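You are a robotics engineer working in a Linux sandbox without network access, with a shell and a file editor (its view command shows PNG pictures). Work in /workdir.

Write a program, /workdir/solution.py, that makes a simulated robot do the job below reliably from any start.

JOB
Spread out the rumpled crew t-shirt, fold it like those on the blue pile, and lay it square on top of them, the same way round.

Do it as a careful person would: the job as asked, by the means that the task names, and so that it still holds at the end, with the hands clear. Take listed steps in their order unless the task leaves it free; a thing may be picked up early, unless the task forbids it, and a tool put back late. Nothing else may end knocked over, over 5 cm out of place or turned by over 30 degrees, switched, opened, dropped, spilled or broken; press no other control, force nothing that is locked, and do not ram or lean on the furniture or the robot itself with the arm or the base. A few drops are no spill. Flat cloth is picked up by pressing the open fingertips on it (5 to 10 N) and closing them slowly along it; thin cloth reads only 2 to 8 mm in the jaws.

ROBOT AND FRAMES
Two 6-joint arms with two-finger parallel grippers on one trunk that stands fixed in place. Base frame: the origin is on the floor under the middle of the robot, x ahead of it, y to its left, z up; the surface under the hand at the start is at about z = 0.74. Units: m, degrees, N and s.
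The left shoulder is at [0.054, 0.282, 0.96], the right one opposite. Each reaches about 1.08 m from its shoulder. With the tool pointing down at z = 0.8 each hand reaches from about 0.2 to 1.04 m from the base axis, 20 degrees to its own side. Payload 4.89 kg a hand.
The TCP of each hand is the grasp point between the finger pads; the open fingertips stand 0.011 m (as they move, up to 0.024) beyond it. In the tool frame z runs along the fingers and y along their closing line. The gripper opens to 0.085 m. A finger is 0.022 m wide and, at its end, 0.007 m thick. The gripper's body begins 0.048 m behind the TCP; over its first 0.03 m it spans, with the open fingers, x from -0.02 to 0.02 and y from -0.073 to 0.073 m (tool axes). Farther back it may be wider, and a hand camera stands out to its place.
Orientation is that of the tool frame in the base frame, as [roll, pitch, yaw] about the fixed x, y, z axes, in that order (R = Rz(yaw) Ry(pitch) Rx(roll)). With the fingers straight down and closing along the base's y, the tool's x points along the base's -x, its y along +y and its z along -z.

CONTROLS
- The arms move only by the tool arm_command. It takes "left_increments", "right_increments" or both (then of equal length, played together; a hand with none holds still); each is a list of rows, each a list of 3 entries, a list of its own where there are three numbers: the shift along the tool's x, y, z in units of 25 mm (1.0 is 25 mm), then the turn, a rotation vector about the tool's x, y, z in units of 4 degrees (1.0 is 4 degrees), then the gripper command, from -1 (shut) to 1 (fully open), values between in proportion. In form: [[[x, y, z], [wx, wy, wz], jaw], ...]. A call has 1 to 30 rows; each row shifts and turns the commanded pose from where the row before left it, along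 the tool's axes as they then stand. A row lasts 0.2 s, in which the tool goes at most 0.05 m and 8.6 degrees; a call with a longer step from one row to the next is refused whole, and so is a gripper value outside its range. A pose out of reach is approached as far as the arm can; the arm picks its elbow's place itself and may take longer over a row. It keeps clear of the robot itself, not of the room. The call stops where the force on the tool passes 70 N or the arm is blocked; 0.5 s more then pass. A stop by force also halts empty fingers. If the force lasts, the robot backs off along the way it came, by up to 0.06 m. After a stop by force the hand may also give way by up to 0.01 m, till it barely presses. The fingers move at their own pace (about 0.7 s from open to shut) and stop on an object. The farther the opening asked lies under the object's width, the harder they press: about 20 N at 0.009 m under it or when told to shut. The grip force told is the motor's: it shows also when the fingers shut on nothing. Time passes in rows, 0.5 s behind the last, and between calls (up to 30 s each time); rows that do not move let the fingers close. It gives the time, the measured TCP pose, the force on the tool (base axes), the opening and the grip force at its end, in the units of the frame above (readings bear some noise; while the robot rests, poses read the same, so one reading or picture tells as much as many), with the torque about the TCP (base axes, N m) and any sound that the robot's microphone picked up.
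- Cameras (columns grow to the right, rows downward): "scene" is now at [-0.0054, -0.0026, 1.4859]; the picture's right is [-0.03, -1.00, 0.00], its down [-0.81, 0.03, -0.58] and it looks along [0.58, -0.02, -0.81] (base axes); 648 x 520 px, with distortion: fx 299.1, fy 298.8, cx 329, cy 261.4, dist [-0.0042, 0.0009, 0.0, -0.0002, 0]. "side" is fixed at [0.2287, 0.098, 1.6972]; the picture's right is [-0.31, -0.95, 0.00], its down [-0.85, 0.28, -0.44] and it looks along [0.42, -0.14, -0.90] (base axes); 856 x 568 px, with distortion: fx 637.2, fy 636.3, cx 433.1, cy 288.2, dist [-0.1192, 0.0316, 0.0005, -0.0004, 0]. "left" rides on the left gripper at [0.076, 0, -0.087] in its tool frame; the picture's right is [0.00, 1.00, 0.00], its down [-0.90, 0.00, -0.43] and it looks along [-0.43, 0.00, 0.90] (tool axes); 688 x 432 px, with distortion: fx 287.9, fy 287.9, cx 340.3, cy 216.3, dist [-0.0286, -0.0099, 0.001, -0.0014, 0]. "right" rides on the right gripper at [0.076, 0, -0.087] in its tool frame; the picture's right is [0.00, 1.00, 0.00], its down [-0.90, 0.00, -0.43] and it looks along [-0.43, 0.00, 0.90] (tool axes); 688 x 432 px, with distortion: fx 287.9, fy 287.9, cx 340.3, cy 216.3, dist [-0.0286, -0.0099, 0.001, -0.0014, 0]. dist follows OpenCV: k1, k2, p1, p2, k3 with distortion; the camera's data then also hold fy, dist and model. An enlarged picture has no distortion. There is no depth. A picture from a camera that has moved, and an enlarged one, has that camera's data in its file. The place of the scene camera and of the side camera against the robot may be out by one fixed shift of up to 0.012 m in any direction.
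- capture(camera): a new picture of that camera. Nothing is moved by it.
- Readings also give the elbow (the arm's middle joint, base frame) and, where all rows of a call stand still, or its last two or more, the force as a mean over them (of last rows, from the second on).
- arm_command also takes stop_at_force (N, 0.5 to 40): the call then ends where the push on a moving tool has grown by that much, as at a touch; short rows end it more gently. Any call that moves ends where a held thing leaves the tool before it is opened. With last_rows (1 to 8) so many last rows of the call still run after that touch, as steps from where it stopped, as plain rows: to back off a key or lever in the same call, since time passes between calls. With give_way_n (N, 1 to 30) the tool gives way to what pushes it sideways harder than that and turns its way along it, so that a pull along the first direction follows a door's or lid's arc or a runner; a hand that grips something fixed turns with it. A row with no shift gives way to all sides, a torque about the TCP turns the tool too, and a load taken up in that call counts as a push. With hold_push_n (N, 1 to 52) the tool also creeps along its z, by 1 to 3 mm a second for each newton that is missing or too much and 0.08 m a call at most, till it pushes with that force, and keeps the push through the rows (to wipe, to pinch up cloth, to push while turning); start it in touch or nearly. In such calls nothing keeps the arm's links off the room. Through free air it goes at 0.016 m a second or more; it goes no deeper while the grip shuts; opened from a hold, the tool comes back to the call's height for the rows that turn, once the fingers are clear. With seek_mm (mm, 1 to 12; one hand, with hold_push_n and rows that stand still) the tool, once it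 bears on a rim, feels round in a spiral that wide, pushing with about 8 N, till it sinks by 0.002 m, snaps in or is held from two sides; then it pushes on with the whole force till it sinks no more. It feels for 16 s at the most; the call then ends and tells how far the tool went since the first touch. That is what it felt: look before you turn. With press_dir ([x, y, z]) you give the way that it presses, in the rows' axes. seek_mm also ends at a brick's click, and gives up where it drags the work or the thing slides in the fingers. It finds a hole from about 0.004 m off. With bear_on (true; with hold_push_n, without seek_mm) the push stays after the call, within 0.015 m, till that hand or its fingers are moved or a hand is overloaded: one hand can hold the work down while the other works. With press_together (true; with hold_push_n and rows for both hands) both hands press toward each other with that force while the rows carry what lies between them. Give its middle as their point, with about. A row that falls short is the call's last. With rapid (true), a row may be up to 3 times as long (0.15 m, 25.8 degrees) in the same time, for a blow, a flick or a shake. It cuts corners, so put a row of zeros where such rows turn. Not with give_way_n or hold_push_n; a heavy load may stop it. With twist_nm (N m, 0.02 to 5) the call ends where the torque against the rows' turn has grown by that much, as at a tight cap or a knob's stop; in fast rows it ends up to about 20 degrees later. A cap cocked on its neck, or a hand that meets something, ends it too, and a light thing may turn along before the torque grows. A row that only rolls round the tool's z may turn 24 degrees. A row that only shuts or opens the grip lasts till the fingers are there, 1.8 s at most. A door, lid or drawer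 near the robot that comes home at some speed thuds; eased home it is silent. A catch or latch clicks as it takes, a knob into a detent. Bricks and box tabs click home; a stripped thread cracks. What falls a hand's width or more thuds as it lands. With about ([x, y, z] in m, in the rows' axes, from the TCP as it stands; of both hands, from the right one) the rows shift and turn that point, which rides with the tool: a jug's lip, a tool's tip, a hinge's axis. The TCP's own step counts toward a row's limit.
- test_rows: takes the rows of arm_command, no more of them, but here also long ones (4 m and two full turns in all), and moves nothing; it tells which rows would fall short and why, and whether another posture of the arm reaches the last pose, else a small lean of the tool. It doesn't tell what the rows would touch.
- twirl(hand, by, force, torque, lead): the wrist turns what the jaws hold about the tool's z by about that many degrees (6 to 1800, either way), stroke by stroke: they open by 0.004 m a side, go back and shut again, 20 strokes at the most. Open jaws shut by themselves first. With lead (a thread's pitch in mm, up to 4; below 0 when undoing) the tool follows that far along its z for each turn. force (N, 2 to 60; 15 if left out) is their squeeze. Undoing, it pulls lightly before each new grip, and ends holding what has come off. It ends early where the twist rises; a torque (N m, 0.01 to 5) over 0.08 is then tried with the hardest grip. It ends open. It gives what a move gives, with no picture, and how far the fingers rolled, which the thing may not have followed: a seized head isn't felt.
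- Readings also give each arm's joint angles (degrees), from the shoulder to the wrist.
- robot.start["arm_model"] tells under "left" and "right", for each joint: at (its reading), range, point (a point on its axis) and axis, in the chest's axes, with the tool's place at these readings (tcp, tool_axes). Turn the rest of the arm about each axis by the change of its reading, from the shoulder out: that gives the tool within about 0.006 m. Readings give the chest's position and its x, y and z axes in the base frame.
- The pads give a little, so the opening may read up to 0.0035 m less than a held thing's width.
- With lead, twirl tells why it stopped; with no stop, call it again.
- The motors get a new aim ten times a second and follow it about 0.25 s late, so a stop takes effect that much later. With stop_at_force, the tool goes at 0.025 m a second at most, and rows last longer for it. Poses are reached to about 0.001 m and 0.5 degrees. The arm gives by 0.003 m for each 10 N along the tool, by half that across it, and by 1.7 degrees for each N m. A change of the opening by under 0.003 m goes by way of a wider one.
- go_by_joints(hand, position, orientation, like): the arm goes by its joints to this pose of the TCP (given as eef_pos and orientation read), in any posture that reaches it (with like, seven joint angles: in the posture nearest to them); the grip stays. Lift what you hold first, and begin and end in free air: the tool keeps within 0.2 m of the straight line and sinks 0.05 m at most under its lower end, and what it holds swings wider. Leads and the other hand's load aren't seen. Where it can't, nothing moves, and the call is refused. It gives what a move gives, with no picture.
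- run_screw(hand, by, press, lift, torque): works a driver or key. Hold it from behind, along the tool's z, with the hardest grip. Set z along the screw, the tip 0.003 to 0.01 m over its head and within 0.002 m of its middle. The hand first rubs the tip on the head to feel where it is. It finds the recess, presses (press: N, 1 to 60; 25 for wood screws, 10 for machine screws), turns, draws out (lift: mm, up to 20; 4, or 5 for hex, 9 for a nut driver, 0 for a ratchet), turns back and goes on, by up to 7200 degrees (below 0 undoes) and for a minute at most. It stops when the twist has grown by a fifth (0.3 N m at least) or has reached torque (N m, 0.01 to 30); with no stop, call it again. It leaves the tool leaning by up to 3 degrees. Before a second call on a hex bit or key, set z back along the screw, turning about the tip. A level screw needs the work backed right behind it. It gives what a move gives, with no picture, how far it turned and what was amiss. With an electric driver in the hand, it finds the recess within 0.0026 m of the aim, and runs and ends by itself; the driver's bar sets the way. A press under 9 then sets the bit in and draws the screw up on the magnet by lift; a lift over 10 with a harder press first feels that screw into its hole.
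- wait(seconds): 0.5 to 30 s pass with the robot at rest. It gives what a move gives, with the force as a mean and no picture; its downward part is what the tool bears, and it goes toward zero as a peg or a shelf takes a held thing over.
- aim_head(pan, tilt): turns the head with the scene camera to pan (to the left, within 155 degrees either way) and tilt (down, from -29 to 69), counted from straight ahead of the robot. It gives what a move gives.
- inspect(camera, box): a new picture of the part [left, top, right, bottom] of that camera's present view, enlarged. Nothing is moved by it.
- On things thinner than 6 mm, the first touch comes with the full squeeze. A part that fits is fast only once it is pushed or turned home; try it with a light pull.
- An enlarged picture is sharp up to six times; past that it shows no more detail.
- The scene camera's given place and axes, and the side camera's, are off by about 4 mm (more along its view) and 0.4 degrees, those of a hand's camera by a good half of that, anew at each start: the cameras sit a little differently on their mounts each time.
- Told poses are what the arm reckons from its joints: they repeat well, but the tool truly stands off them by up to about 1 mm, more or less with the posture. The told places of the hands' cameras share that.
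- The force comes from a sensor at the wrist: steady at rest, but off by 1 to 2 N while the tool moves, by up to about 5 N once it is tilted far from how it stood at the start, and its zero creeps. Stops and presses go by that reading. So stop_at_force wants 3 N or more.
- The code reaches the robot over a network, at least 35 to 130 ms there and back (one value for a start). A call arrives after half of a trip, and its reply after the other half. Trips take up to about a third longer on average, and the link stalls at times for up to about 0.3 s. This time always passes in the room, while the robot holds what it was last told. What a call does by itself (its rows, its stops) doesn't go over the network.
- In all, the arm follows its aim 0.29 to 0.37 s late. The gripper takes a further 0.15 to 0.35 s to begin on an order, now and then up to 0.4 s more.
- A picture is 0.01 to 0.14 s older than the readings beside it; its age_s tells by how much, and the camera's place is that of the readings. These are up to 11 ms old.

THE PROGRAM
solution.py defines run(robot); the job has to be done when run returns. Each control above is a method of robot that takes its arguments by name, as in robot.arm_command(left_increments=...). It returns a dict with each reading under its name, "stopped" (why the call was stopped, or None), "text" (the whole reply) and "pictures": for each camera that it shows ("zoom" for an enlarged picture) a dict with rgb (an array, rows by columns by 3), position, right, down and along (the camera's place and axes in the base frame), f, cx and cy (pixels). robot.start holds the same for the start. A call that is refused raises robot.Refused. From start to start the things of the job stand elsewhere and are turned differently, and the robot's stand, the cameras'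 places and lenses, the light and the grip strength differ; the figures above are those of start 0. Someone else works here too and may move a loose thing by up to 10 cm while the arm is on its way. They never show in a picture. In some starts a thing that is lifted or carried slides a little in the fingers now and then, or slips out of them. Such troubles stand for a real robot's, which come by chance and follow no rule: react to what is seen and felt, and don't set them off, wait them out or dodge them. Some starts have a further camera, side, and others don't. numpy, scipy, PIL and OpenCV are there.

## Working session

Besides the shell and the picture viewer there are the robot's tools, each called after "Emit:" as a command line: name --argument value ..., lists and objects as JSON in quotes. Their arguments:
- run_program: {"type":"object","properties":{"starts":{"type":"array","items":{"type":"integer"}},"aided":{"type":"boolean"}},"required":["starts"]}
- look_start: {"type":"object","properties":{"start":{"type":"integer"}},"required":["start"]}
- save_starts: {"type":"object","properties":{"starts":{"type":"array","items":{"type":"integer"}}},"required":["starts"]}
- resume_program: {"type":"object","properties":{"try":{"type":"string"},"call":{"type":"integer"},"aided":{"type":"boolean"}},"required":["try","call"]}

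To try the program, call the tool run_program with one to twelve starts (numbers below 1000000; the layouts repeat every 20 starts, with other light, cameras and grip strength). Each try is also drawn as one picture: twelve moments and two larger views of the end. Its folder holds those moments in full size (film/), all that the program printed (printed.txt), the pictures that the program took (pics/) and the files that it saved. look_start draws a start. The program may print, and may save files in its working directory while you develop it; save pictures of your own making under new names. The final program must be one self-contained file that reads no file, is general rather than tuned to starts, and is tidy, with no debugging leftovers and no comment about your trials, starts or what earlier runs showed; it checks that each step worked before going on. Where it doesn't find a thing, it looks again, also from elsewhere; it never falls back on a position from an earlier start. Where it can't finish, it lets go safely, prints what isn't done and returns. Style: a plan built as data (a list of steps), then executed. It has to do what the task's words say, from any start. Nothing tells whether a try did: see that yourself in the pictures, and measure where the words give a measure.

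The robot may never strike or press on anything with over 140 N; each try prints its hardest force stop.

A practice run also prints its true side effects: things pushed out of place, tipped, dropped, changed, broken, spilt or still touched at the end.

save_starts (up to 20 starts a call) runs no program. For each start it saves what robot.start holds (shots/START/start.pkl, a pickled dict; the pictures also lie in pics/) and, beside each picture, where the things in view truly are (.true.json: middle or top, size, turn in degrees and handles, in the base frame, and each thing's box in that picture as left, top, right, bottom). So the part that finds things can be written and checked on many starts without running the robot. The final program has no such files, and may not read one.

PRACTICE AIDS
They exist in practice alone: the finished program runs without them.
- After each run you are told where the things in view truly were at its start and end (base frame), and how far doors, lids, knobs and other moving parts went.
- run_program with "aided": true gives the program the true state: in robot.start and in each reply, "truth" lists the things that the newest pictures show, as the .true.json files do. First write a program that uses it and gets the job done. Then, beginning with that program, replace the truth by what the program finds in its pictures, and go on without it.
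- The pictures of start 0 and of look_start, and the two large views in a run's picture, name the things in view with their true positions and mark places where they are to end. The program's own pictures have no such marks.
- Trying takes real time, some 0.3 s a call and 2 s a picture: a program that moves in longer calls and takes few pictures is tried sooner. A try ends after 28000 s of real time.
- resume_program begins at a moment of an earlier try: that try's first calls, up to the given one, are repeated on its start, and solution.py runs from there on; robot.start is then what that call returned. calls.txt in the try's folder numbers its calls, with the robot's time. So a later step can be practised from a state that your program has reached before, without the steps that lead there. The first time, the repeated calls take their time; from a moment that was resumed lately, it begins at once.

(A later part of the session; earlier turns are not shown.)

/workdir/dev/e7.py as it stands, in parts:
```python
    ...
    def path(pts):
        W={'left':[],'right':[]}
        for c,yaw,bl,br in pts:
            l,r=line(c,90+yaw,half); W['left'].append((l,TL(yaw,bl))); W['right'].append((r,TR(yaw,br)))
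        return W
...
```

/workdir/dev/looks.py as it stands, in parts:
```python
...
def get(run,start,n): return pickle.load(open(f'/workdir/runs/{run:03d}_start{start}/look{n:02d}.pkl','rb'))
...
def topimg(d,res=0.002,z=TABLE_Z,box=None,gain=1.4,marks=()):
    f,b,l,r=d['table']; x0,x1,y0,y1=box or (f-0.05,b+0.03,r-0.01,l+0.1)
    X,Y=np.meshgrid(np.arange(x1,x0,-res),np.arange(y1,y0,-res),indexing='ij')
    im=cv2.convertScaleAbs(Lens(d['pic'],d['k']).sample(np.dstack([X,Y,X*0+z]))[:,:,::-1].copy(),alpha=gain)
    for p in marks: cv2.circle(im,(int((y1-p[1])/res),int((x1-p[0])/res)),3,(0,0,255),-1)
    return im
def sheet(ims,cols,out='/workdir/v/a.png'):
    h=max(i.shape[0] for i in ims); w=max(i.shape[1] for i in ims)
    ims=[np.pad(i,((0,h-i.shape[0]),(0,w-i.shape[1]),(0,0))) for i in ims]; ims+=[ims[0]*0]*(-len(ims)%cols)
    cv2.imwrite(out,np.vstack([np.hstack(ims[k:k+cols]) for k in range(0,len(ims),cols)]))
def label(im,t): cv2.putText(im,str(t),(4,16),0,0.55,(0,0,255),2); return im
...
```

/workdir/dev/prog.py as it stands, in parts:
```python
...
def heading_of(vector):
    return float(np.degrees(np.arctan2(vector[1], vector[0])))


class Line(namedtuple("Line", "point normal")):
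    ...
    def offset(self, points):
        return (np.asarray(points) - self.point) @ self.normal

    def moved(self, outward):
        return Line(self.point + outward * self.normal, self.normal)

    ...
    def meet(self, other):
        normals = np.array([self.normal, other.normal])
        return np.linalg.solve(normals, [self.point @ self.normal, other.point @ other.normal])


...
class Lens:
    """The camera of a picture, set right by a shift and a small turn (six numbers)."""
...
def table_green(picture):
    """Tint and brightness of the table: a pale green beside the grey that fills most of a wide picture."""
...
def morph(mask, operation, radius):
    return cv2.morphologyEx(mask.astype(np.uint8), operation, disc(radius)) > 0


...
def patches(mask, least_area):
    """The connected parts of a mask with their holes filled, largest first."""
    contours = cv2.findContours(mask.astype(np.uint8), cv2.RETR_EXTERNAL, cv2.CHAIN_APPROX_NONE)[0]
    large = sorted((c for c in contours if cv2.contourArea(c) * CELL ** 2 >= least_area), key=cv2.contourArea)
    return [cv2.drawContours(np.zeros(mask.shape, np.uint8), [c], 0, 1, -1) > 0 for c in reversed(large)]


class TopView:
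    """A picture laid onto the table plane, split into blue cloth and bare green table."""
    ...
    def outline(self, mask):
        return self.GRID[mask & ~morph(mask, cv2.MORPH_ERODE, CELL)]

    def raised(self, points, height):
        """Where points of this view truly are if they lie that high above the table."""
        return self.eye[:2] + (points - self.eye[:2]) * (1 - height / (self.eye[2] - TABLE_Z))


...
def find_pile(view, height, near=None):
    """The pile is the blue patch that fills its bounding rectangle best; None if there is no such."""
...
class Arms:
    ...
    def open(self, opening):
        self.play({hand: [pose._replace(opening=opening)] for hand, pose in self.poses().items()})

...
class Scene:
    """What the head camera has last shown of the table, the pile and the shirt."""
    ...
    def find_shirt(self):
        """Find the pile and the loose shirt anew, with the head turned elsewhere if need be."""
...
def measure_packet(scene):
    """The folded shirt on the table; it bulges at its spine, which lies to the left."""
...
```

Emit:
run_program --starts '[300,301,302,303,304,305,307,309,310,311,313,319]' --aided false

```text
start 300: the program ran to its end; ended at 191 s after 105 calls; force stops 0; side effects: none; picture: runs/044_start300/film.png
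truly, at the start (base frame, m): blue t-shirt middle [0.482, 0.02, 0.754], its own corners (two of the hem, then the upper outer ends) [[0.736, -0.156, 0.746], [0.694, 0.237, 0.741], [0.343, 0.274, 0.746], [0.363, -0.187, 0.745]], the middle of its top edge [0.363, 0.033, 0.776], 44% lying open; folded blue t-shirt middle [0.532, -0.419, 0.769], turned -89.0 degrees; folded blue t-shirt middle [0.549, -0.414, 0.749], turned -91.0 degrees
truly, at the end (base frame, m): blue t-shirt middle [0.503, -0.422, 0.791], its own corners (two of the hem, then the upper outer ends) [[0.677, -0.318, 0.791], [0.655, -0.482, 0.79], [0.571, -0.385, 0.792], [0.544, -0.472, 0.793]], the middle of its top edge [0.683, -0.416, 0.781], 29% lying open; folded blue t-shirt middle [0.531, -0.419, 0.769], turned -89.0 degrees; folded blue t-shirt middle [0.549, -0.414, 0.749], turned -91.0 degrees; white wiping cloth middle [0.554, 0.527, 0.758], its own corners [[0.595, 0.443, 0.741], [0.518, 0.48, 0.741], [0.507, 0.527, 0.741], [0.59, 0.657, 0.741]], 30% lying open
The shirt is folded and lies on the pile.

start 301: the program ran to its end; ended at 187 s after 105 calls; force stops 0; side effects: none; picture: runs/044_start301/film.png
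truly, at the start (base frame, m): blue t-shirt middle [0.559, 0.045, 0.754], its own corners (two of the hem, then the upper outer ends) [[0.768, -0.182, 0.746], [0.813, 0.209, 0.741], [0.477, 0.322, 0.746], [0.396, -0.132, 0.745]], the middle of its top edge [0.445, 0.083, 0.776], 44% lying open; folded blue t-shirt middle [0.532, -0.419, 0.769], turned -89.0 degrees; white wiping cloth middle [0.554, 0.527, 0.758], its own corners [[0.595, 0.443, 0.741], [0.518, 0.48, 0.741], [0.507, 0.527, 0.741], [0.59, 0.657, 0.741]], 30% lying open; folded blue t-shirt middle [0.549, -0.414, 0.749], turned -91.0 degrees
truly, at the end (base frame, m): blue t-shirt middle [0.513, -0.418, 0.794], its own corners (two of the hem, then the upper outer ends) [[0.641, -0.332, 0.782], [0.609, -0.481, 0.793], [0.595, -0.369, 0.799], [0.583, -0.462, 0.804]], the middle of its top edge [0.715, -0.423, 0.781], 31% lying open; folded blue t-shirt middle [0.531, -0.419, 0.769], turned -89.0 degrees; folded blue t-shirt middle [0.549, -0.414, 0.749], turned -91.0 degrees; white wiping cloth middle [0.554, 0.527, 0.758], its own corners [[0.595, 0.443, 0.741], [0.518, 0.48, 0.741], [0.507, 0.527, 0.741], [0.59, 0.657, 0.741]], 30% lying open
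The shirt is folded and lies on the pile.

start 302: the program ran to its end; ended at 196 s after 106 calls; force stops 0; side effects: none; picture: runs/044_start302/film.png
truly, at the start (base frame, m): blue t-shirt middle [0.54, -0.017, 0.754], its own corners (two of the hem, then the upper outer ends) [[0.773, -0.219, 0.746], [0.774, 0.175, 0.741], [0.428, 0.25, 0.747], [0.398, -0.211, 0.744]], the middle of its top edge [0.423, 0.009, 0.776], 44% lying open; folded blue t-shirt middle [0.582, -0.469, 0.769], turned -89.0 degrees; folded blue t-shirt middle [0.599, -0.464, 0.749], turned -91.0 degrees; white wiping cloth middle [0.604, 0.477, 0.758], its own corners [[0.645, 0.393, 0.741], [0.568, 0.43, 0.741], [0.557, 0.478, 0.741], [0.639, 0.608, 0.741]], 30% lying open
truly, at the end (base frame, m): blue t-shirt middle [0.557, -0.467, 0.793], its own corners (two of the hem, then the upper outer ends) [[0.697, -0.418, 0.791], [0.671, -0.528, 0.795], [0.632, -0.435, 0.793], [0.623, -0.514, 0.794]], the middle of its top edge [0.751, -0.46, 0.781], 29% lying open; white wiping cloth middle [0.604, 0.477, 0.758], its own corners [[0.645, 0.393, 0.741], [0.567, 0.426, 0.742], [0.557, 0.478, 0.741], [0.64, 0.608, 0.741]], 30% lying open; folded blue t-shirt middle [0.582, -0.469, 0.769], turned -89.0 degrees; folded blue t-shirt middle [0.599, -0.464, 0.749], turned -91.0 degrees; orange wiping cloth middle [0.365, 0.504, 0.755], its own corners [[0.321, 0.383, 0.75], [0.359, 0.462, 0.741], [0.43, 0.607, 0.741], [0.46, 0.485, 0.741]], 32% lying open
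The shirt is folded and lies on the pile.

start 303: the program ran to its end; ended at 193 s after 123 calls; force stops 0; side effects: none; picture: runs/044_start303/film.png
truly, at the start (base frame, m): blue t-shirt middle [0.692, 0.03, 0.754], its own corners (two of the hem, then the upper outer ends) [[0.943, -0.149, 0.746], [0.906, 0.244, 0.741], [0.555, 0.285, 0.746], [0.57, -0.176, 0.745]], the middle of its top edge [0.573, 0.044, 0.776], 44% lying open; folded blue t-shirt middle [0.732, -0.419, 0.769], turned -89.0 degrees; folded blue t-shirt middle [0.749, -0.414, 0.749], turned -91.0 degrees; orange wiping cloth middle [0.515, 0.554, 0.755], its own corners [[0.471, 0.433, 0.75], [0.509, 0.511, 0.741], [0.58, 0.657, 0.741], [0.61, 0.535, 0.741]], 32% lying open; white wiping cloth middle [0.754, 0.527, 0.758], its own corners [[0.795, 0.443, 0.741], [0.718, 0.48, 0.741], [0.707, 0.527, 0.741], [0.79, 0.657, 0.741]], 30% lying open
truly, at the end (base frame, m): blue t-shirt middle [0.697, -0.418, 0.795], its own corners (two of the hem, then the upper outer ends) [[0.814, -0.372, 0.781], [0.797, -0.469, 0.784], [0.797, -0.425, 0.798], [0.763, -0.398, 0.784]], the middle of its top edge [0.897, -0.417, 0.781], 29% lying open; folded blue t-shirt middle [0.731, -0.419, 0.769], turned -89.0 degrees; folded blue t-shirt middle [0.749, -0.414, 0.749], turned -91.0 degrees; white wiping cloth middle [0.754, 0.527, 0.758], its own corners [[0.795, 0.443, 0.741], [0.718, 0.48, 0.741], [0.707, 0.527, 0.741], [0.79, 0.658, 0.741]], 30% lying open; orange wiping cloth middle [0.515, 0.554, 0.755], its own corners [[0.471, 0.433, 0.75], [0.509, 0.511, 0.741], [0.58, 0.657, 0.741], [0.61, 0.535, 0.741]], 32% lying open
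The shirt is folded and lies on the pile.

start 304: the program ran to its end; ended at 184 s after 105 calls; force stops 0; side effects: none; picture: runs/044_start304/film.png
truly, at the start (base frame, m): blue t-shirt middle [0.535, 0.015, 0.754], its own corners (two of the hem, then the upper outer ends) [[0.784, -0.167, 0.746], [0.753, 0.227, 0.741], [0.402, 0.272, 0.746], [0.41, -0.19, 0.745]], the middle of its top edge [0.416, 0.031, 0.776], 44% lying open; folded blue t-shirt middle [0.532, -0.419, 0.769], turned -89.0 degrees; folded blue t-shirt middle [0.549, -0.414, 0.749], turned -91.0 degrees; white wiping cloth middle [0.554, 0.527, 0.758], its own corners [[0.595, 0.443, 0.741], [0.518, 0.48, 0.741], [0.507, 0.527, 0.741], [0.59, 0.657, 0.741]], 30% lying open
truly, at the end (base frame, m): blue t-shirt middle [0.505, -0.415, 0.793], its own corners (two of the hem, then the upper outer ends) [[0.639, -0.355, 0.789], [0.62, -0.475, 0.791], [0.579, -0.388, 0.802], [0.578, -0.459, 0.788]], the middle of its top edge [0.698, -0.416, 0.781], 28% lying open; folded blue t-shirt middle [0.531, -0.419, 0.769], turned -89.0 degrees; folded blue t-shirt middle [0.549, -0.414, 0.749], turned -91.0 degrees; white wiping cloth middle [0.554, 0.527, 0.758], its own corners [[0.595, 0.443, 0.741], [0.518, 0.48, 0.741], [0.507, 0.527, 0.741], [0.59, 0.657, 0.741]], 30% lying open
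The shirt is folded and lies on the pile.

start 305: the program ran to its end; ended at 195 s after 105 calls; force stops 0; side effects: none; picture: runs/044_start305/film.png
truly, at the start (base frame, m): blue t-shirt middle [0.573, 0.027, 0.754], its own corners (two of the hem, then the upper outer ends) [[0.831, -0.144, 0.746], [0.782, 0.248, 0.741], [0.429, 0.278, 0.746], [0.457, -0.183, 0.744]], the middle of its top edge [0.454, 0.038, 0.776], 44% lying open; folded blue t-shirt middle [0.532, -0.419, 0.769], turned -89.0 degrees; folded blue t-shirt middle [0.549, -0.414, 0.749], turned -91.0 degrees
truly, at the end (base frame, m): blue t-shirt middle [0.51, -0.418, 0.793], its own corners (two of the hem, then the upper outer ends) [[0.667, -0.341, 0.781], [0.613, -0.487, 0.783], [0.591, -0.38, 0.804], [0.585, -0.459, 0.79]], the middle of its top edge [0.709, -0.425, 0.781], 30% lying open; folded blue t-shirt middle [0.531, -0.419, 0.769], turned -89.0 degrees; folded blue t-shirt middle [0.549, -0.414, 0.749], turned -91.0 degrees; white wiping cloth middle [0.554, 0.527, 0.758], its own corners [[0.595, 0.443, 0.741], [0.518, 0.48, 0.741], [0.507, 0.527, 0.741], [0.59, 0.657, 0.741]], 30% lying open
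The shirt is folded and lies on the pile.

start 307: the program ran to its end; ended at 192 s after 108 calls; force stops 0; side effects: none; picture: runs/044_start307/film.png
truly, at the start (base frame, m): blue t-shirt middle [0.631, 0.059, 0.754], its own corners (two of the hem, then the upper outer ends) [[0.848, -0.161, 0.746], [0.88, 0.232, 0.741], [0.54, 0.334, 0.746], [0.474, -0.123, 0.745]], the middle of its top edge [0.517, 0.094, 0.776], 44% lying open; folded blue t-shirt middle [0.632, -0.419, 0.769], turned -89.0 degrees; folded blue t-shirt middle [0.649, -0.414, 0.749], turned -91.0 degrees; white wiping cloth middle [0.654, 0.527, 0.758], its own corners [[0.695, 0.443, 0.741], [0.618, 0.48, 0.741], [0.607, 0.527, 0.741], [0.69, 0.657, 0.741]], 30% lying open
truly, at the end (base frame, m): blue t-shirt middle [0.602, -0.413, 0.793], its own corners (two of the hem, then the upper outer ends) [[0.72, -0.389, 0.801], [0.701, -0.473, 0.799], [0.685, -0.396, 0.804], [0.662, -0.462, 0.789]], the middle of its top edge [0.801, -0.406, 0.781], 29% lying open; folded blue t-shirt middle [0.631, -0.419, 0.769], turned -89.0 degrees; folded blue t-shirt middle [0.649, -0.414, 0.749], turned -91.0 degrees; white wiping cloth middle [0.655, 0.528, 0.758], its own corners [[0.696, 0.444, 0.741], [0.617, 0.475, 0.742], [0.607, 0.527, 0.741], [0.69, 0.658, 0.741]], 29% lying open; orange wiping cloth middle [0.415, 0.554, 0.755], its own corners [[0.371, 0.433, 0.75], [0.409, 0.511, 0.741], [0.48, 0.657, 0.741], [0.51, 0.535, 0.741]], 32% lying open
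The shirt is folded and lies on the pile.

start 309: the program ran to its end; ended at 188 s after 105 calls; force stops 0; side effects: none; picture: runs/044_start309/film.png
truly, at the start (base frame, m): blue t-shirt middle [0.532, 0.036, 0.754], its own corners (two of the hem, then the upper outer ends) [[0.779, -0.148, 0.746], [0.751, 0.245, 0.741], [0.4, 0.294, 0.746], [0.406, -0.167, 0.745]], the middle of its top edge [0.413, 0.053, 0.776], 44% lying open; folded blue t-shirt middle [0.532, -0.419, 0.769], turned -89.0 degrees; folded blue t-shirt middle [0.549, -0.414, 0.749], turned -91.0 degrees; white wiping cloth middle [0.554, 0.527, 0.758], its own corners [[0.595, 0.443, 0.741], [0.518, 0.48, 0.741], [0.507, 0.527, 0.741], [0.59, 0.657, 0.741]], 30% lying open
truly, at the end (base frame, m): blue t-shirt middle [0.513, -0.417, 0.793], its own corners (two of the hem, then the upper outer ends) [[0.641, -0.356, 0.794], [0.598, -0.484, 0.792], [0.604, -0.406, 0.804], [0.588, -0.464, 0.797]], the middle of its top edge [0.719, -0.4, 0.781], 30% lying open; folded blue t-shirt middle [0.531, -0.419, 0.769], turned -89.0 degrees; folded blue t-shirt middle [0.549, -0.414, 0.749], turned -91.0 degrees; white wiping cloth middle [0.555, 0.528, 0.758], its own corners [[0.595, 0.446, 0.741], [0.519, 0.473, 0.741], [0.507, 0.527, 0.741], [0.59, 0.659, 0.741]], 29% lying open
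The shirt is folded and lies on the pile.

start 310: the program ran to its end; ended at 188 s after 105 calls; force stops 0; side effects: none; picture: runs/044_start310/film.png
truly, at the start (base frame, m): blue t-shirt middle [0.555, 0.019, 0.754], its own corners (two of the hem, then the upper outer ends) [[0.825, -0.131, 0.746], [0.744, 0.255, 0.741], [0.39, 0.256, 0.746], [0.456, -0.201, 0.745]], the middle of its top edge [0.435, 0.019, 0.776], 44% lying open; folded blue t-shirt middle [0.532, -0.419, 0.769], turned -89.0 degrees; folded blue t-shirt middle [0.549, -0.414, 0.749], turned -91.0 degrees; white wiping cloth middle [0.554, 0.527, 0.758], its own corners [[0.595, 0.443, 0.741], [0.518, 0.48, 0.741], [0.507, 0.527, 0.741], [0.59, 0.657, 0.741]], 30% lying open
truly, at the end (base frame, m): blue t-shirt middle [0.506, -0.423, 0.793], its own corners (two of the hem, then the upper outer ends) [[0.636, -0.368, 0.799], [0.654, -0.459, 0.781], [0.577, -0.392, 0.797], [0.568, -0.464, 0.802]], the middle of its top edge [0.696, -0.437, 0.781], 29% lying open; folded blue t-shirt middle [0.531, -0.419, 0.769], turned -89.0 degrees; folded blue t-shirt middle [0.549, -0.414, 0.749], turned -91.0 degrees; white wiping cloth middle [0.554, 0.527, 0.758], its own corners [[0.595, 0.443, 0.741], [0.518, 0.48, 0.741], [0.507, 0.527, 0.741], [0.59, 0.657, 0.741]], 30% lying open
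The shirt is folded and lies on the pile.

start 311: the program ran to its end; ended at 192 s after 105 calls; force stops 0; side effects: none; picture: runs/044_start311/film.png
truly, at the start (base frame, m): blue t-shirt middle [0.533, 0.03, 0.754], its own corners (two of the hem, then the upper outer ends) [[0.77, -0.168, 0.746], [0.764, 0.226, 0.741], [0.418, 0.295, 0.746], [0.396, -0.166, 0.745]], the middle of its top edge [0.416, 0.053, 0.776], 44% lying open; folded blue t-shirt middle [0.532, -0.419, 0.769], turned -89.0 degrees; folded blue t-shirt middle [0.549, -0.414, 0.749], turned -91.0 degrees
truly, at the end (base frame, m): blue t-shirt middle [0.504, -0.423, 0.792], its own corners (two of the hem, then the upper outer ends) [[0.628, -0.373, 0.791], [0.658, -0.517, 0.781], [0.577, -0.395, 0.8], [0.566, -0.472, 0.784]], the middle of its top edge [0.697, -0.421, 0.781], 29% lying open; folded blue t-shirt middle [0.531, -0.419, 0.769], turned -89.0 degrees; folded blue t-shirt middle [0.549, -0.414, 0.749], turned -91.0 degrees; white wiping cloth middle [0.555, 0.528, 0.758], its own corners [[0.596, 0.444, 0.741], [0.517, 0.471, 0.742], [0.507, 0.527, 0.741], [0.59, 0.659, 0.741]], 29% lying open
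The shirt is folded and lies on the pile.

start 313: the program ran to its end; ended at 184 s after 106 calls; force stops 0; side effects: none; picture: runs/044_start313/film.png
truly, at the start (base frame, m): blue t-shirt middle [0.529, -0.073, 0.754], its own corners (two of the hem, then the upper outer ends) [[0.779, -0.256, 0.746], [0.746, 0.138, 0.741], [0.396, 0.184, 0.746], [0.404, -0.277, 0.745]], the middle of its top edge [0.411, -0.058, 0.776], 44% lying open; folded blue t-shirt middle [0.532, -0.469, 0.769], turned -89.0 degrees; folded blue t-shirt middle [0.549, -0.464, 0.749], turned -91.0 degrees; white wiping cloth middle [0.554, 0.477, 0.758], its own corners [[0.595, 0.393, 0.741], [0.518, 0.43, 0.741], [0.507, 0.478, 0.741], [0.589, 0.608, 0.741]], 30% lying open
truly, at the end (base frame, m): blue t-shirt middle [0.509, -0.468, 0.794], its own corners (two of the hem, then the upper outer ends) [[0.622, -0.415, 0.798], [0.576, -0.545, 0.794], [0.589, -0.435, 0.799], [0.583, -0.516, 0.802]], the middle of its top edge [0.711, -0.468, 0.781], 30% lying open; white wiping cloth middle [0.554, 0.477, 0.758], its own corners [[0.594, 0.393, 0.741], [0.518, 0.429, 0.741], [0.507, 0.478, 0.741], [0.589, 0.608, 0.741]], 30% lying open; folded blue t-shirt middle [0.532, -0.469, 0.769], turned -89.0 degrees; folded blue t-shirt middle [0.549, -0.464, 0.749], turned -91.0 degrees
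The shirt is folded and lies on the pile.

start 319: the program ran to its end; ended at 175 s after 105 calls; force stops 0; side effects: none; picture: runs/044_start319/film.png
truly, at the start (base frame, m): blue t-shirt middle [0.555, 0.013, 0.754], its own corners (two of the hem, then the upper outer ends) [[0.803, -0.174, 0.745], [0.773, 0.223, 0.741], [0.423, 0.27, 0.746], [0.429, -0.192, 0.745]], the middle of its top edge [0.436, 0.029, 0.776], 44% lying open; folded blue t-shirt middle [0.532, -0.419, 0.769], turned -89.0 degrees; folded blue t-shirt middle [0.549, -0.414, 0.749], turned -91.0 degrees; white wiping cloth middle [0.554, 0.527, 0.758], its own corners [[0.595, 0.443, 0.741], [0.518, 0.48, 0.741], [0.507, 0.527, 0.741], [0.59, 0.657, 0.741]], 30% lying open
truly, at the end (base frame, m): blue t-shirt middle [0.51, -0.422, 0.795], its own corners (two of the hem, then the upper outer ends) [[0.673, -0.336, 0.783], [0.605, -0.493, 0.789], [0.59, -0.394, 0.798], [0.563, -0.472, 0.81]], the middle of its top edge [0.705, -0.412, 0.781], 29% lying open; folded blue t-shirt middle [0.531, -0.419, 0.769], turned -89.0 degrees; folded blue t-shirt middle [0.549, -0.414, 0.749], turned -91.0 degrees; white wiping cloth middle [0.555, 0.527, 0.758], its own corners [[0.595, 0.443, 0.741], [0.516, 0.474, 0.742], [0.507, 0.527, 0.741], [0.59, 0.658, 0.741]], 30% lying open
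The shirt is folded and lies on the pile.
```

```bash
cd /workdir/dev; cat /tmp/fin2.py; timeout 300 python /tmp/fin2.py 44
```

```text
import sys,json,os; sys.path.insert(0,'/workdir/dev')
from looks import *
def load(f):
    p=json.load(open(f)); p['rgb']=cv2.imread(f[:-5]+'.png')[:,:,::-1].copy(); return p
run=int(sys.argv[1]); ims=[]; hs=[]
for dd in sorted(glob.glob(f'/workdir/runs/{run:03d}_start*')):
    s=int(dd.split('start')[-1]); L=s%20
    c=np.array([0.532+{2:.05,12:.05,15:.05,7:.1,8:.1,3:.2}.get(L,0),-0.419-(0.05 if L in (2,12,13,18) else 0)])
    zs=sorted(glob.glob(dd+'/pics/*_zoom.json')); g=table_green(load(sorted(glob.glob(dd+'/pics/*_scene.json'))[1]))
    first,lastp=load(zs[6]),load(zs[-1]); k=np.zeros(6)
    for _ in range(3):
        pile=find_pile(TopView(Lens(first,k),g),0.039); k[:2]+=c+(-0.001,0)-pile.centre
    res=0.0014; box=(c[0]-0.23,c[0]+0.23,c[1]-0.2,c[1]+0.2)
    def frame(im):
        cv2.rectangle(im,(int((0.2-0.143)/res),int((0.23-0.186)/res)),(int((0.2+0.143)/res),int((0.23+0.186)/res)),(0,255,255),1); return label(im,s)
    ims.append(frame(topimg(dict(pic=lastp,k=k,table=(0,0,0,0)),res,0.795,box,1.6)))
    f=cv2.imread(dd+'/film.png'); hs.append(label(cv2.convertScaleAbs(cv2.resize(f[600:880,700:1120],None,fx=0.72,fy=0.72,interpolation=cv2.INTER_AREA),alpha=1.5),s))
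    v=TopView(Lens(lastp,k),g); m=patches(morph(v.cloth,cv2.MORPH_OPEN,0.004),0.05); m=min(m,key=lambda q:np.linalg.norm(v.GRID[q].mean(0)-c)); o=v.outline(m)
    far=v.raised(o,0.043)-c; side=v.raised(o,0.06)-c; band=side[abs(side[:,0])<0.15]; foot=(o-c)[abs(o[:,0]-c[0])<0.15]
    fo=TopView(Lens(first,k),g).outline(pile.mask); f0=(fo-c)[abs(fo[:,0]-c[0])<0.15]
    print(s,'collar tips beyond pile end %+.0f'%((far[:,0].max()-0.186)*1000),'| wall side beyond pile edge: max %+.0f median %+.0f'%((-band[:,1].min()-0.143)*1000,(-np.median(rim(band,-90)[:,1])-0.143)*1000),'| left outline beyond pile foot %+.0f'%((foot[:,1].max()-f0[:,1].max())*1000))
sheet(ims,4); sheet(hs,4,'/workdir/v/b.png')
300 collar tips beyond pile end -22 | wall side beyond pile edge: max +4 median -3 | left outline beyond pile foot +0
301 collar tips beyond pile end +14 | wall side beyond pile edge: max +1 median -3 | left outline beyond pile foot -2
302 collar tips beyond pile end +4 | wall side beyond pile edge: max -4 median -9 | left outline beyond pile foot +0
303 collar tips beyond pile end -4 | wall side beyond pile edge: max +7 median -4 | left outline beyond pile foot +0
304 collar tips beyond pile end -9 | wall side beyond pile edge: max +1 median -14 | left outline beyond pile foot +0
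305 collar tips beyond pile end +4 | wall side beyond pile edge: max +1 median -9 | left outline beyond pile foot +0
307 collar tips beyond pile end +0 | wall side beyond pile edge: max -5 median -13 | left outline beyond pile foot +0
309 collar tips beyond pile end +26 | wall side beyond pile edge: max -2 median -9 | left outline beyond pile foot +0
310 collar tips beyond pile end -13 | wall side beyond pile edge: max +17 median -0 | left outline beyond pile foot +0
311 collar tips beyond pile end -6 | wall side beyond pile edge: max +11 median +1 | left outline beyond pile foot +0
313 collar tips beyond pile end +6 | wall side beyond pile edge: max +9 median +2 | left outline beyond pile foot -2
319 collar tips beyond pile end +5 | wall side beyond pile edge: max +3 median -3 | left outline beyond pile foot +0
```

View /workdir/v/a.png

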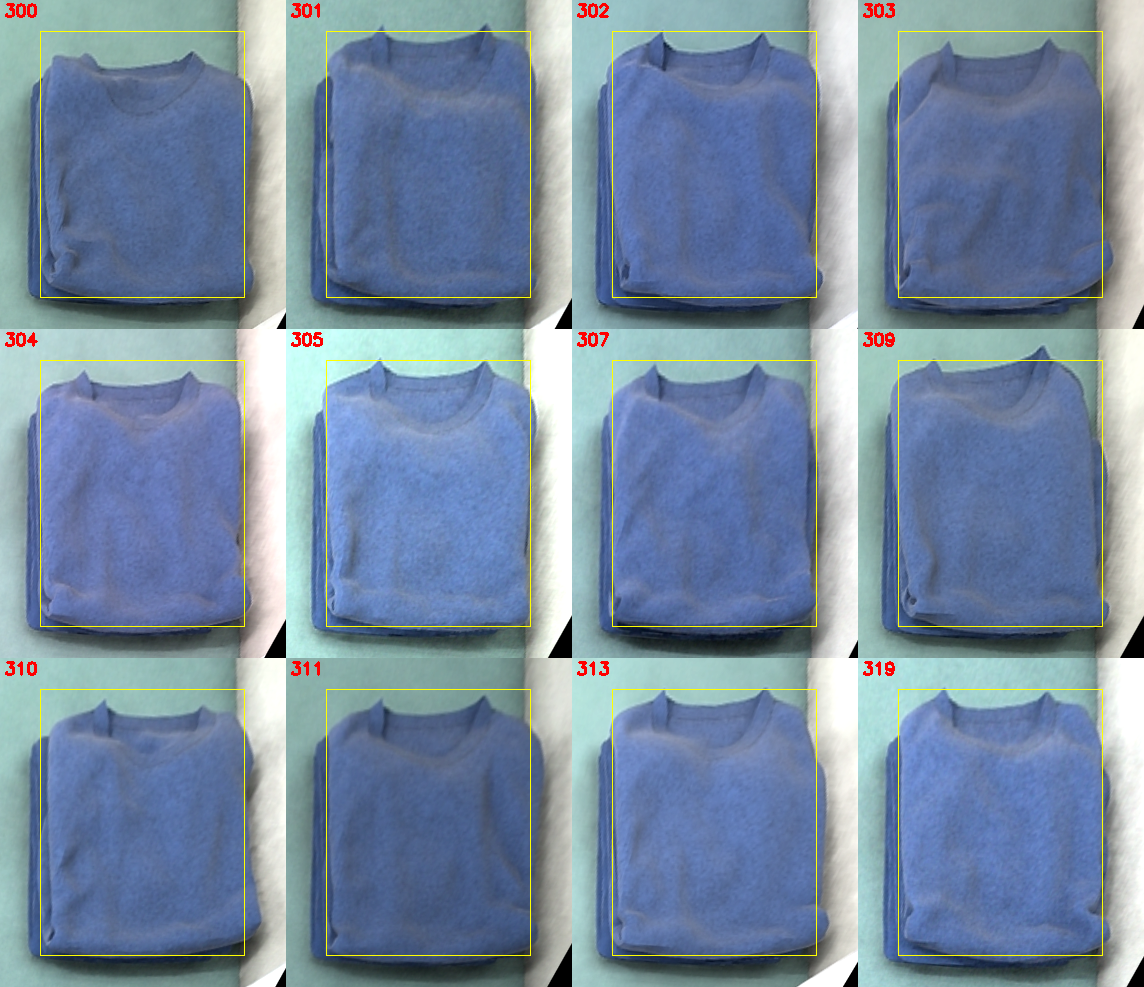

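View /workdir/v/b.png

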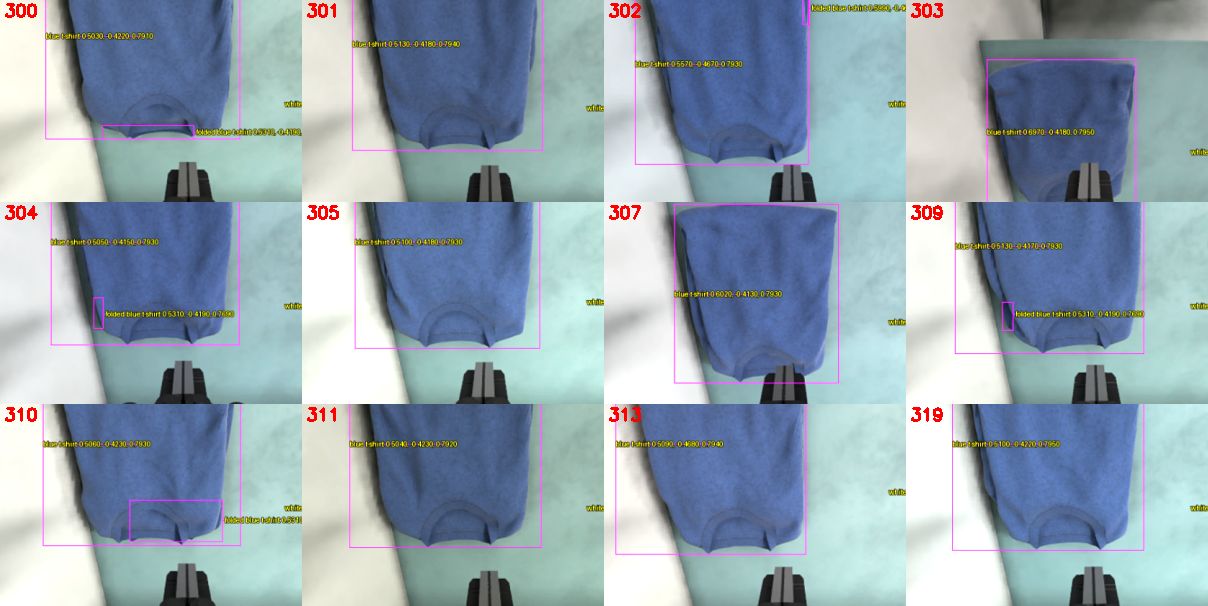

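```bash
cd /workdir/dev; cat /tmp/mid.py; cat looks.py | head -60; cat src/c_scene.py; cut -c1-60 ../runs/044_start309/calls.txt | awk '{printf "%s:%s ", $1, $4}'; ls ../runs/044_start309/pics | grep json | tr '\n' ' '
```

```text
import sys,json; sys.path.insert(0,'/workdir/dev')
from looks import *
def load(f):
    p=json.load(open(f)); p['rgb']=cv2.imread(f[:-5]+'.png')[:,:,::-1].copy(); return p
ims=[]
for a in sys.argv[1:]:
    run,s=map(int,a.split(':')); zs=sorted(glob.glob(f'/workdir/runs/{run:03d}_start{s}/pics/*_zoom.json'))
    for k,box in ((-11,(0.42,0.9,-0.28,0.47)),(-8,(0.42,0.9,-0.28,0.47)),(-5,(0.42,0.9,-0.28,0.2))):
        ims.append(label(topimg(dict(pic=load(zs[k]),k=np.zeros(6),table=(0,0,0,0)),0.0018,0.75,box,1.7),s))
sheet(ims,3)
import sys,pickle,glob; sys.path.insert(0,'/workdir/dev')
from prog import *
np.set_printoptions(precision=3,suppress=True,linewidth=220)
def get(run,start,n): return pickle.load(open(f'/workdir/runs/{run:03d}_start{start}/look{n:02d}.pkl','rb'))
def truth(d,name='blue t-shirt'):
    t=d['truth']; t=t['things'] if isinstance(t,dict) else t
    return [x for x in t or [] if x['name']==name]
def topimg(d,res=0.002,z=TABLE_Z,box=None,gain=1.4,marks=()):
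    f,b,l,r=d['table']; x0,x1,y0,y1=box or (f-0.05,b+0.03,r-0.01,l+0.1)
    X,Y=np.meshgrid(np.arange(x1,x0,-res),np.arange(y1,y0,-res),indexing='ij')
    im=cv2.convertScaleAbs(Lens(d['pic'],d['k']).sample(np.dstack([X,Y,X*0+z]))[:,:,::-1].copy(),alpha=gain)
    for p in marks: cv2.circle(im,(int((y1-p[1])/res),int((x1-p[0])/res)),3,(0,0,255),-1)
    return im
def sheet(ims,cols,out='/workdir/v/a.png'):
    h=max(i.shape[0] for i in ims); w=max(i.shape[1] for i in ims)
    ims=[np.pad(i,((0,h-i.shape[0]),(0,w-i.shape[1]),(0,0))) for i in ims]; ims+=[ims[0]*0]*(-len(ims)%cols)
    cv2.imwrite(out,np.vstack([np.hstack(ims[k:k+cols]) for k in range(0,len(ims),cols)]))
def label(im,t): cv2.putText(im,str(t),(4,16),0,0.55,(0,0,255),2); return im
def old_green(d):
    sm=cv2.GaussianBlur(Lens(d["pic"],d["k"]).sample(np.dstack([TopView.GRID,np.full(TopView.GRID.shape[:2],TABLE_Z)])).astype(np.float32),(0,0),0.8)
    b,g=tint(sm); br=sm.mean(2); m=(g>0.15)&(b<0.2)&(br>30); return [np.median(c[m]) for c in (b,g,br)]
def scene_of(d):
    sc=Scene(None,None); sc.correction=d['k']; sc.table=Table(*d['table']); sc.pile=Pile(*d['pile']); sc.park=lambda:None
    sc.span=d.get("span") or 0.6; sc.green=d.get("green") or old_green(d); sc.glance=lambda:TopView(Lens(d["pic"],d["k"]),sc.green); sc.find_shirt(); return sc
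if __name__=='__main__':
    run=int(sys.argv[1]); cols=int(sys.argv[2]); res=float(sys.argv[3]); ims=[]
    for a in sys.argv[4:]:
        s,ns=a.split(':')
        for n in ns.split(','): ims.append(label(topimg(get(run,int(s),int(n)),res),f'{s}:{n}'))
    sheet(ims,cols)


# ---------------------------------------------------------------- keeping track of the table

PARKED = {"left": Pose(0.62, 0.42, 1.08, 90, 0, 0, 0.0), "right": Pose(0.60, -0.36, 1.08, 90, 0, 0, 0.0)}
UNDER_SHELF = 0.98           # the highest that the fingertips go over the back of the table
HEAD_AIMS = ((-5, 52), (-15, 45), (10, 45), (-5, 62), (-5, 38))


def gateway(hand, pose):
    """The pose through which a hand comes from its parking place to this one, and goes back."""
    return PARKED[hand].toward(pose, 0.25)._replace(z=UNDER_SHELF, opening=pose.opening)


class Scene:
    """What the head camera has last shown of the table, the pile and the shirt."""

    def __init__(self, robot, arms):
        self.robot, self.arms = robot, arms
        self.correction = np.zeros(6)
        self.head = self.green = self.view = self.table = self.pile = None
        self.mask = self.shirt = None        # the loose shirt in the top view, and its outline
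        self.span = self.leans = None        # of the hands, as they took up the cloth

    def aim(self, pan, tilt):
        self.robot.aim_head(pan=pan, tilt=tilt)
        self.head = Lens(self.robot.capture(camera="scene")["pictures"]["scene"])

    def zoom(self, pixels):
        height, width = self.head.picture["rgb"].shape[:2]
        box = np.clip(np.round(np.r_[pixels.min(0), pixels.max(0)]), 0, [width, height] * 2)
        return self.robot.inspect(camera="scene", box=box.astype(int).tolist())["pictures"]["zoom"]

    def table_picture(self):
        table = self.table
        return self.zoom(self.head.pixel([[x, y, TABLE_Z] for x in (table.front - 0.03, table.back + 0.03)
                                          for y in (table.right - 0.02, table.left + 0.13)]))

    def glance(self):
        return TopView(Lens(self.table_picture(), self.correction), self.green)

    def survey(self):
        """Find the table and the pile, calibrate the head camera, and feel how high the pile is."""
        self.arms.move({hand: [PARKED[hand]] for hand in HANDS})
        for pan, tilt in HEAD_AIMS:
            self.aim(pan, tilt)
            try:
                self.green = table_green(self.head.picture)
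                self.table = find_table(TopView(self.head, self.green))
                self.pile = find_pile(self.glance(), 0.04)
            except Trouble:
                continue
            if self.pile:
                break
        else:
            raise Trouble("the table with the pile was not found")
        self.calibrate()
        above = Pose.over(self.pile.centre + [0.0, 0.06], 0.11, 90)
        self.arms.move({"left": [gateway("left", PARKED["left"]), PARKED["left"]], "right": [above]})
        height = self.arms.feel_down("right")
        self.park()
        self.view = self.glance()
        self.table = find_table(self.view)
        self.pile = find_pile(self.view, height) or self.pile

    def calibrate(self):
        """Show the finger pads to the head camera at the near and the far side of the table."""
        sightings = []
        for x in (0.47, 0.80):
            poses = {}
            for hand, y in zip(HANDS, (0.25, -0.25)):
                sight = np.array([x, y, TABLE_Z + 0.14]) - self.head.place
                steepness = heading_of([np.hypot(*sight[:2]), -sight[2]])
                poses[hand] = [Pose.over((x, y), 0.12, heading_of(sight) + 90, -max(0, steepness - 35))]
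            self.arms.move(poses)
            for pose in self.arms.poses().values():
                picture = self.zoom(self.head.pixel(pose[:3]) + [[-40, -32], [40, 32]])
                found = find_pads(picture, pose.tcp, pose.rotation)
                if found:
                    sightings.append((picture, *found))
        self.correction = fit_correction(sightings)

    def park(self):
        """Take the hands out of the view."""
        ways = {}
        for hand, pose in self.arms.poses().items():
            if np.linalg.norm(pose.tcp - PARKED[hand].tcp) > 0.01:
                clear = pose.toward(PARKED[hand], 0.04)._replace(z=max(pose.z, TABLE_Z + 0.12), opening=pose.opening)
                ways[hand] = [clear, gateway(hand, clear), PARKED[hand]]
        if ways:
            self.arms.move(ways)

    def find_shirt(self):
        """Find the pile and the loose shirt anew, with the head turned elsewhere if need be."""
        self.park()
        for aim in (None, *HEAD_AIMS[::-1]):
            if aim:
                self.aim(*aim)
            self.view = self.glance()
            self.pile = follow_pile(self.view, self.pile)
            found = loose_cloth(self.view, self.pile.mask, 0.05)
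            if found:
                self.mask, self.shirt = found[0], self.view.outline(found[0])
                return
        raise Trouble("the shirt is not to be seen on the table")

    def is_unchanged(self, margin):
        """Whether the shirt still covers its place, but for a margin and the cloth near the fingers."""
        untouched = morph(self.mask, cv2.MORPH_ERODE, margin)
        for pose in self.arms.poses().values():
            untouched &= np.linalg.norm(TopView.GRID - pose.xy, axis=-1) > 0.09
        return self.glance().uncovered(untouched) < 0.0012
1:arm_command 2:aim_head 3:capture 4:inspect 5:arm_command 6:inspect 7:inspect 8:arm_command 9:inspect 10:inspect 11:arm_command 12:arm_command 13:arm_command 14:arm_command 15:inspect 16:inspect 17:test_rows 18:arm_command 19:inspect 20:arm_command 21:arm_command 22:arm_command 23:inspect 24:test_rows 25:arm_command 26:arm_command 27:arm_command 28:arm_command 29:arm_command 30:arm_command 31:arm_command 32:arm_command 33:inspect 34:test_rows 35:arm_command 36:arm_command 37:inspect 38:arm_command 39:arm_command 40:arm_command 41:inspect 42:arm_command 43:inspect 44:test_rows 45:arm_command 46:arm_command 47:arm_command 48:arm_command 49:test_rows 50:arm_command 51:arm_command 52:arm_command 53:arm_command 54:arm_command 55:arm_command 56:arm_command 57:inspect 58:test_rows 59:arm_command 60:inspect 61:arm_command 62:arm_command 63:arm_command 64:inspect 65:arm_command 66:arm_command 67:arm_command 68:arm_command 69:arm_command 70:inspect 71:test_rows 72:arm_command 73:arm_command 74:inspect 75:arm_command 76:arm_command 77:arm_command 78:inspect 79:arm_command 80:arm_command 81:arm_command 82:arm_command 83:arm_command 84:inspect 85:test_rows 86:arm_command 87:arm_command 88:inspect 89:arm_command 90:arm_command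 91:arm_command 92:inspect 93:test_rows 94:arm_command 95:arm_command 96:inspect 97:test_rows 98:arm_command 99:arm_command 100:arm_command 101:arm_command 102:arm_command 103:arm_command 104:arm_command 105:inspect 000_left.json 000_right.json 000_scene.json 000_side.json 003_scene.json 004_zoom.json 006_zoom.json 007_zoom.json 010_zoom.json 011_zoom.json 018_zoom.json 019_zoom.json 022_zoom.json 028_zoom.json 041_zoom.json 046_zoom.json 051_zoom.json 053_zoom.json 072_zoom.json 075_zoom.json 080_zoom.json 087_zoom.json 092_zoom.json 097_zoom.json 105_zoom.json 109_zoom.json 114_zoom.json 119_zoom.json 129_zoom.json 
```

```bash
cd /workdir/dev; cat > /tmp/len.py <<'E'
import sys,json,os; sys.path.insert(0,'/workdir/dev')
from looks import *
from multiprocessing import Pool
def load(f):
    p=json.load(open(f)); p['rgb']=cv2.imread(f[:-5]+'.png')[:,:,::-1].copy(); return p
def one(dd):
  try:
    s=int(dd.split('start')[-1]); L=s%20
    c=np.array([0.532+{2:.05,12:.05,15:.05,7:.1,8:.1,3:.2}.get(L,0),-0.419-(0.05 if L in (2,12,13,18) else 0)])
    zs=sorted(glob.glob(dd+'/pics/*_zoom.json')); g=table_green(load(sorted(glob.glob(dd+'/pics/*_scene.json'))[1]))
    first,lastp=load(zs[6]),load(zs[-1]); k=np.zeros(6)
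    for _ in range(3):
        pile=find_pile(TopView(Lens(first,k),g),0.039); k[:2]+=c+(-0.001,0)-pile.centre
    pile=find_pile(TopView(Lens(first,k),g),0.039)
    sc=Scene(None,None); sc.correction=k; sc.pile=pile; sc.park=lambda:None; sc.span=0.6; sc.green=g
    p=load(zs[-5]); sc.glance=lambda:TopView(Lens(p,k),g); sc.find_shirt(); pk=measure_packet(sc)
    ln=-pk.spine.offset(pk.collar_tips)
    line=pk.spine.moved(-0.013); mid=(pk.near.meet(line)+pk.far.meet(line))/2
    sk=heading_of(mid-pk.collar_tips.mean(0))-line.heading
    cm=pk.collar_tips.mean(0); ctr=(mid[0]+0.0,mid[1]-0.17)
    im=label(topimg(dict(pic=p,k=k,table=(0,0,0,0)),0.0016,0.755,(ctr[0]-0.19,ctr[0]+0.19,ctr[1]-0.22,ctr[1]+0.22),1.7,marks=pk.collar_tips),s)
    v=TopView(Lens(lastp,k),g); m=patches(morph(v.cloth,cv2.MORPH_OPEN,0.004),0.05); m=min(m,key=lambda q:np.linalg.norm(v.GRID[q].mean(0)-c)); o=v.outline(m)
    far=v.raised(o,0.043)-c
    tl,tr=far[far[:,1]>0.02],far[far[:,1]<-0.02]; tl,tr=tl[tl[:,0].argmax()],tr[tr[:,0].argmax()]
    return s,pile.length,pile.heading,ln,sk,(tl[0]-0.186,tr[0]-0.186),(tl[1]+tr[1])/2,im
  except Exception as e: return None
if __name__=='__main__':
    ds=[d for r in sys.argv[1:] for d in sorted(glob.glob(f'/workdir/runs/{int(r):03d}_start*'))]
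    with Pool(4) as P: R=[r for r in P.map(one,ds) if r]
    for s,pl,ph,ln,sk,t,y,im in R: print(s,'pile %.0f hd %+.1f'%(pl*1000,ph),'packet',np.round(ln*1000),'skew %+.1f'%sk,'end L %+.0f R %+.0f'%(t[0]*1000,t[1]*1000),'collar y %+.0f'%(y*1000))
    pickle.dump([r[:-1] for r in R],open('/tmp/len.pkl','wb'))
    sheet([r[-1] for r in R[-12:]],4)
E
time timeout 400 python /tmp/len.py 34 36 44
```

```text
200 pile 374 hd -1.0 packet [334. 339.] skew -0.5 end L -8 R -10 collar y -7
201 pile 377 hd -0.8 packet [351. 358.] skew -0.5 end L +12 R +16 collar y -16
202 pile 359 hd -0.1 packet [332. 325.] skew +0.6 end L -10 R -12 collar y -3
203 pile 373 hd -0.2 packet [336. 342.] skew -2.9 end L +1 R -3 collar y +17
204 pile 370 hd -0.8 packet [345. 346.] skew -0.8 end L +4 R +6 collar y -5
205 pile 368 hd -0.6 packet [332. 327.] skew +3.1 end L -14 R -6 collar y -5
207 pile 369 hd -0.6 packet [333. 339.] skew -1.0 end L -8 R -2 collar y +0
209 pile 361 hd -0.2 packet [337. 335.] skew +0.3 end L -3 R +1 collar y -2
210 pile 370 hd -0.8 packet [345. 341.] skew +3.1 end L +2 R +4 collar y -8
211 pile 372 hd -0.7 packet [333. 334.] skew +0.5 end L -10 R -10 collar y -11
213 pile 369 hd -0.3 packet [340. 337.] skew +2.0 end L -15 R -11 collar y -4
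214 pile 373 hd -0.7 packet [340. 347.] skew -1.6 end L -8 R -3 collar y +5
206 pile 365 hd -0.2 packet [334. 336.] skew -0.5 end L -5 R -6 collar y +5
208 pile 376 hd -0.5 packet [343. 350.] skew -1.9 end L +2 R +2 collar y +7
212 pile 375 hd -0.7 packet [348. 349.] skew -0.8 end L +8 R +8 collar y -7
215 pile 373 hd -0.6 packet [334. 346.] skew -3.6 end L +3 R -5 collar y -4
216 pile 365 hd -0.2 packet [339. 336.] skew +2.0 end L +2 R +0 collar y -5
217 pile 369 hd -0.8 packet [335. 339.] skew -1.2 end L -10 R -6 collar y -1
218 pile 368 hd -0.0 packet [344. 341.] skew +3.3 end L -2 R +9 collar y -6
219 pile 369 hd -0.1 packet [347. 344.] skew +2.5 end L +6 R +10 collar y +6
222 pile 368 hd -0.5 packet [329. 325.] skew +2.1 end L -18 R +0 collar y +10
223 pile 374 hd -0.2 packet [340. 336.] skew +2.0 end L -4 R -4 collar y +1
230 pile 371 hd -0.6 packet [399. 406.] skew -3.2 end L -36 R -32 collar y +17
233 pile 374 hd -0.9 packet [343. 340.] skew +1.8 end L -10 R +3 collar y +0
300 pile 362 hd -0.5 packet [329. 327.] skew -0.5 end L -24 R -22 collar y -1
301 pile 369 hd -0.6 packet [342. 353.] skew -2.8 end L +10 R +14 collar y -11
302 pile 374 hd -0.4 packet [339. 347.] skew -3.1 end L +4 R +4 collar y +1
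303 pile 374 hd -0.4 packet [343. 342.] skew +1.5 end L -8 R -4 collar y -3
304 pile 366 hd -0.1 packet [333. 337.] skew -0.7 end L -9 R -9 collar y +4
305 pile 368 hd +0.0 packet [337. 346.] skew -2.5 end L +4 R +4 collar y -10
307 pile 367 hd -0.2 packet [336. 338.] skew -0.4 end L -4 R +0 collar y +8
309 pile 371 hd -0.9 packet [350. 361.] skew -3.9 end L +7 R +26 collar y +13
310 pile 361 hd -0.1 packet [329. 322.] skew +5.6 end L -13 R -18 collar y -20
311 pile 367 hd -0.7 packet [336. 330.] skew +2.6 end L -9 R -6 collar y -9
313 pile 366 hd -0.4 packet [344. 348.] skew -1.3 end L +2 R +6 collar y -5
319 pile 372 hd -0.5 packet [337. 346.] skew -3.5 end L +5 R -0 collar y +2
real	0m11.277s
user	0m19.843s
sys	0m1.776s
```

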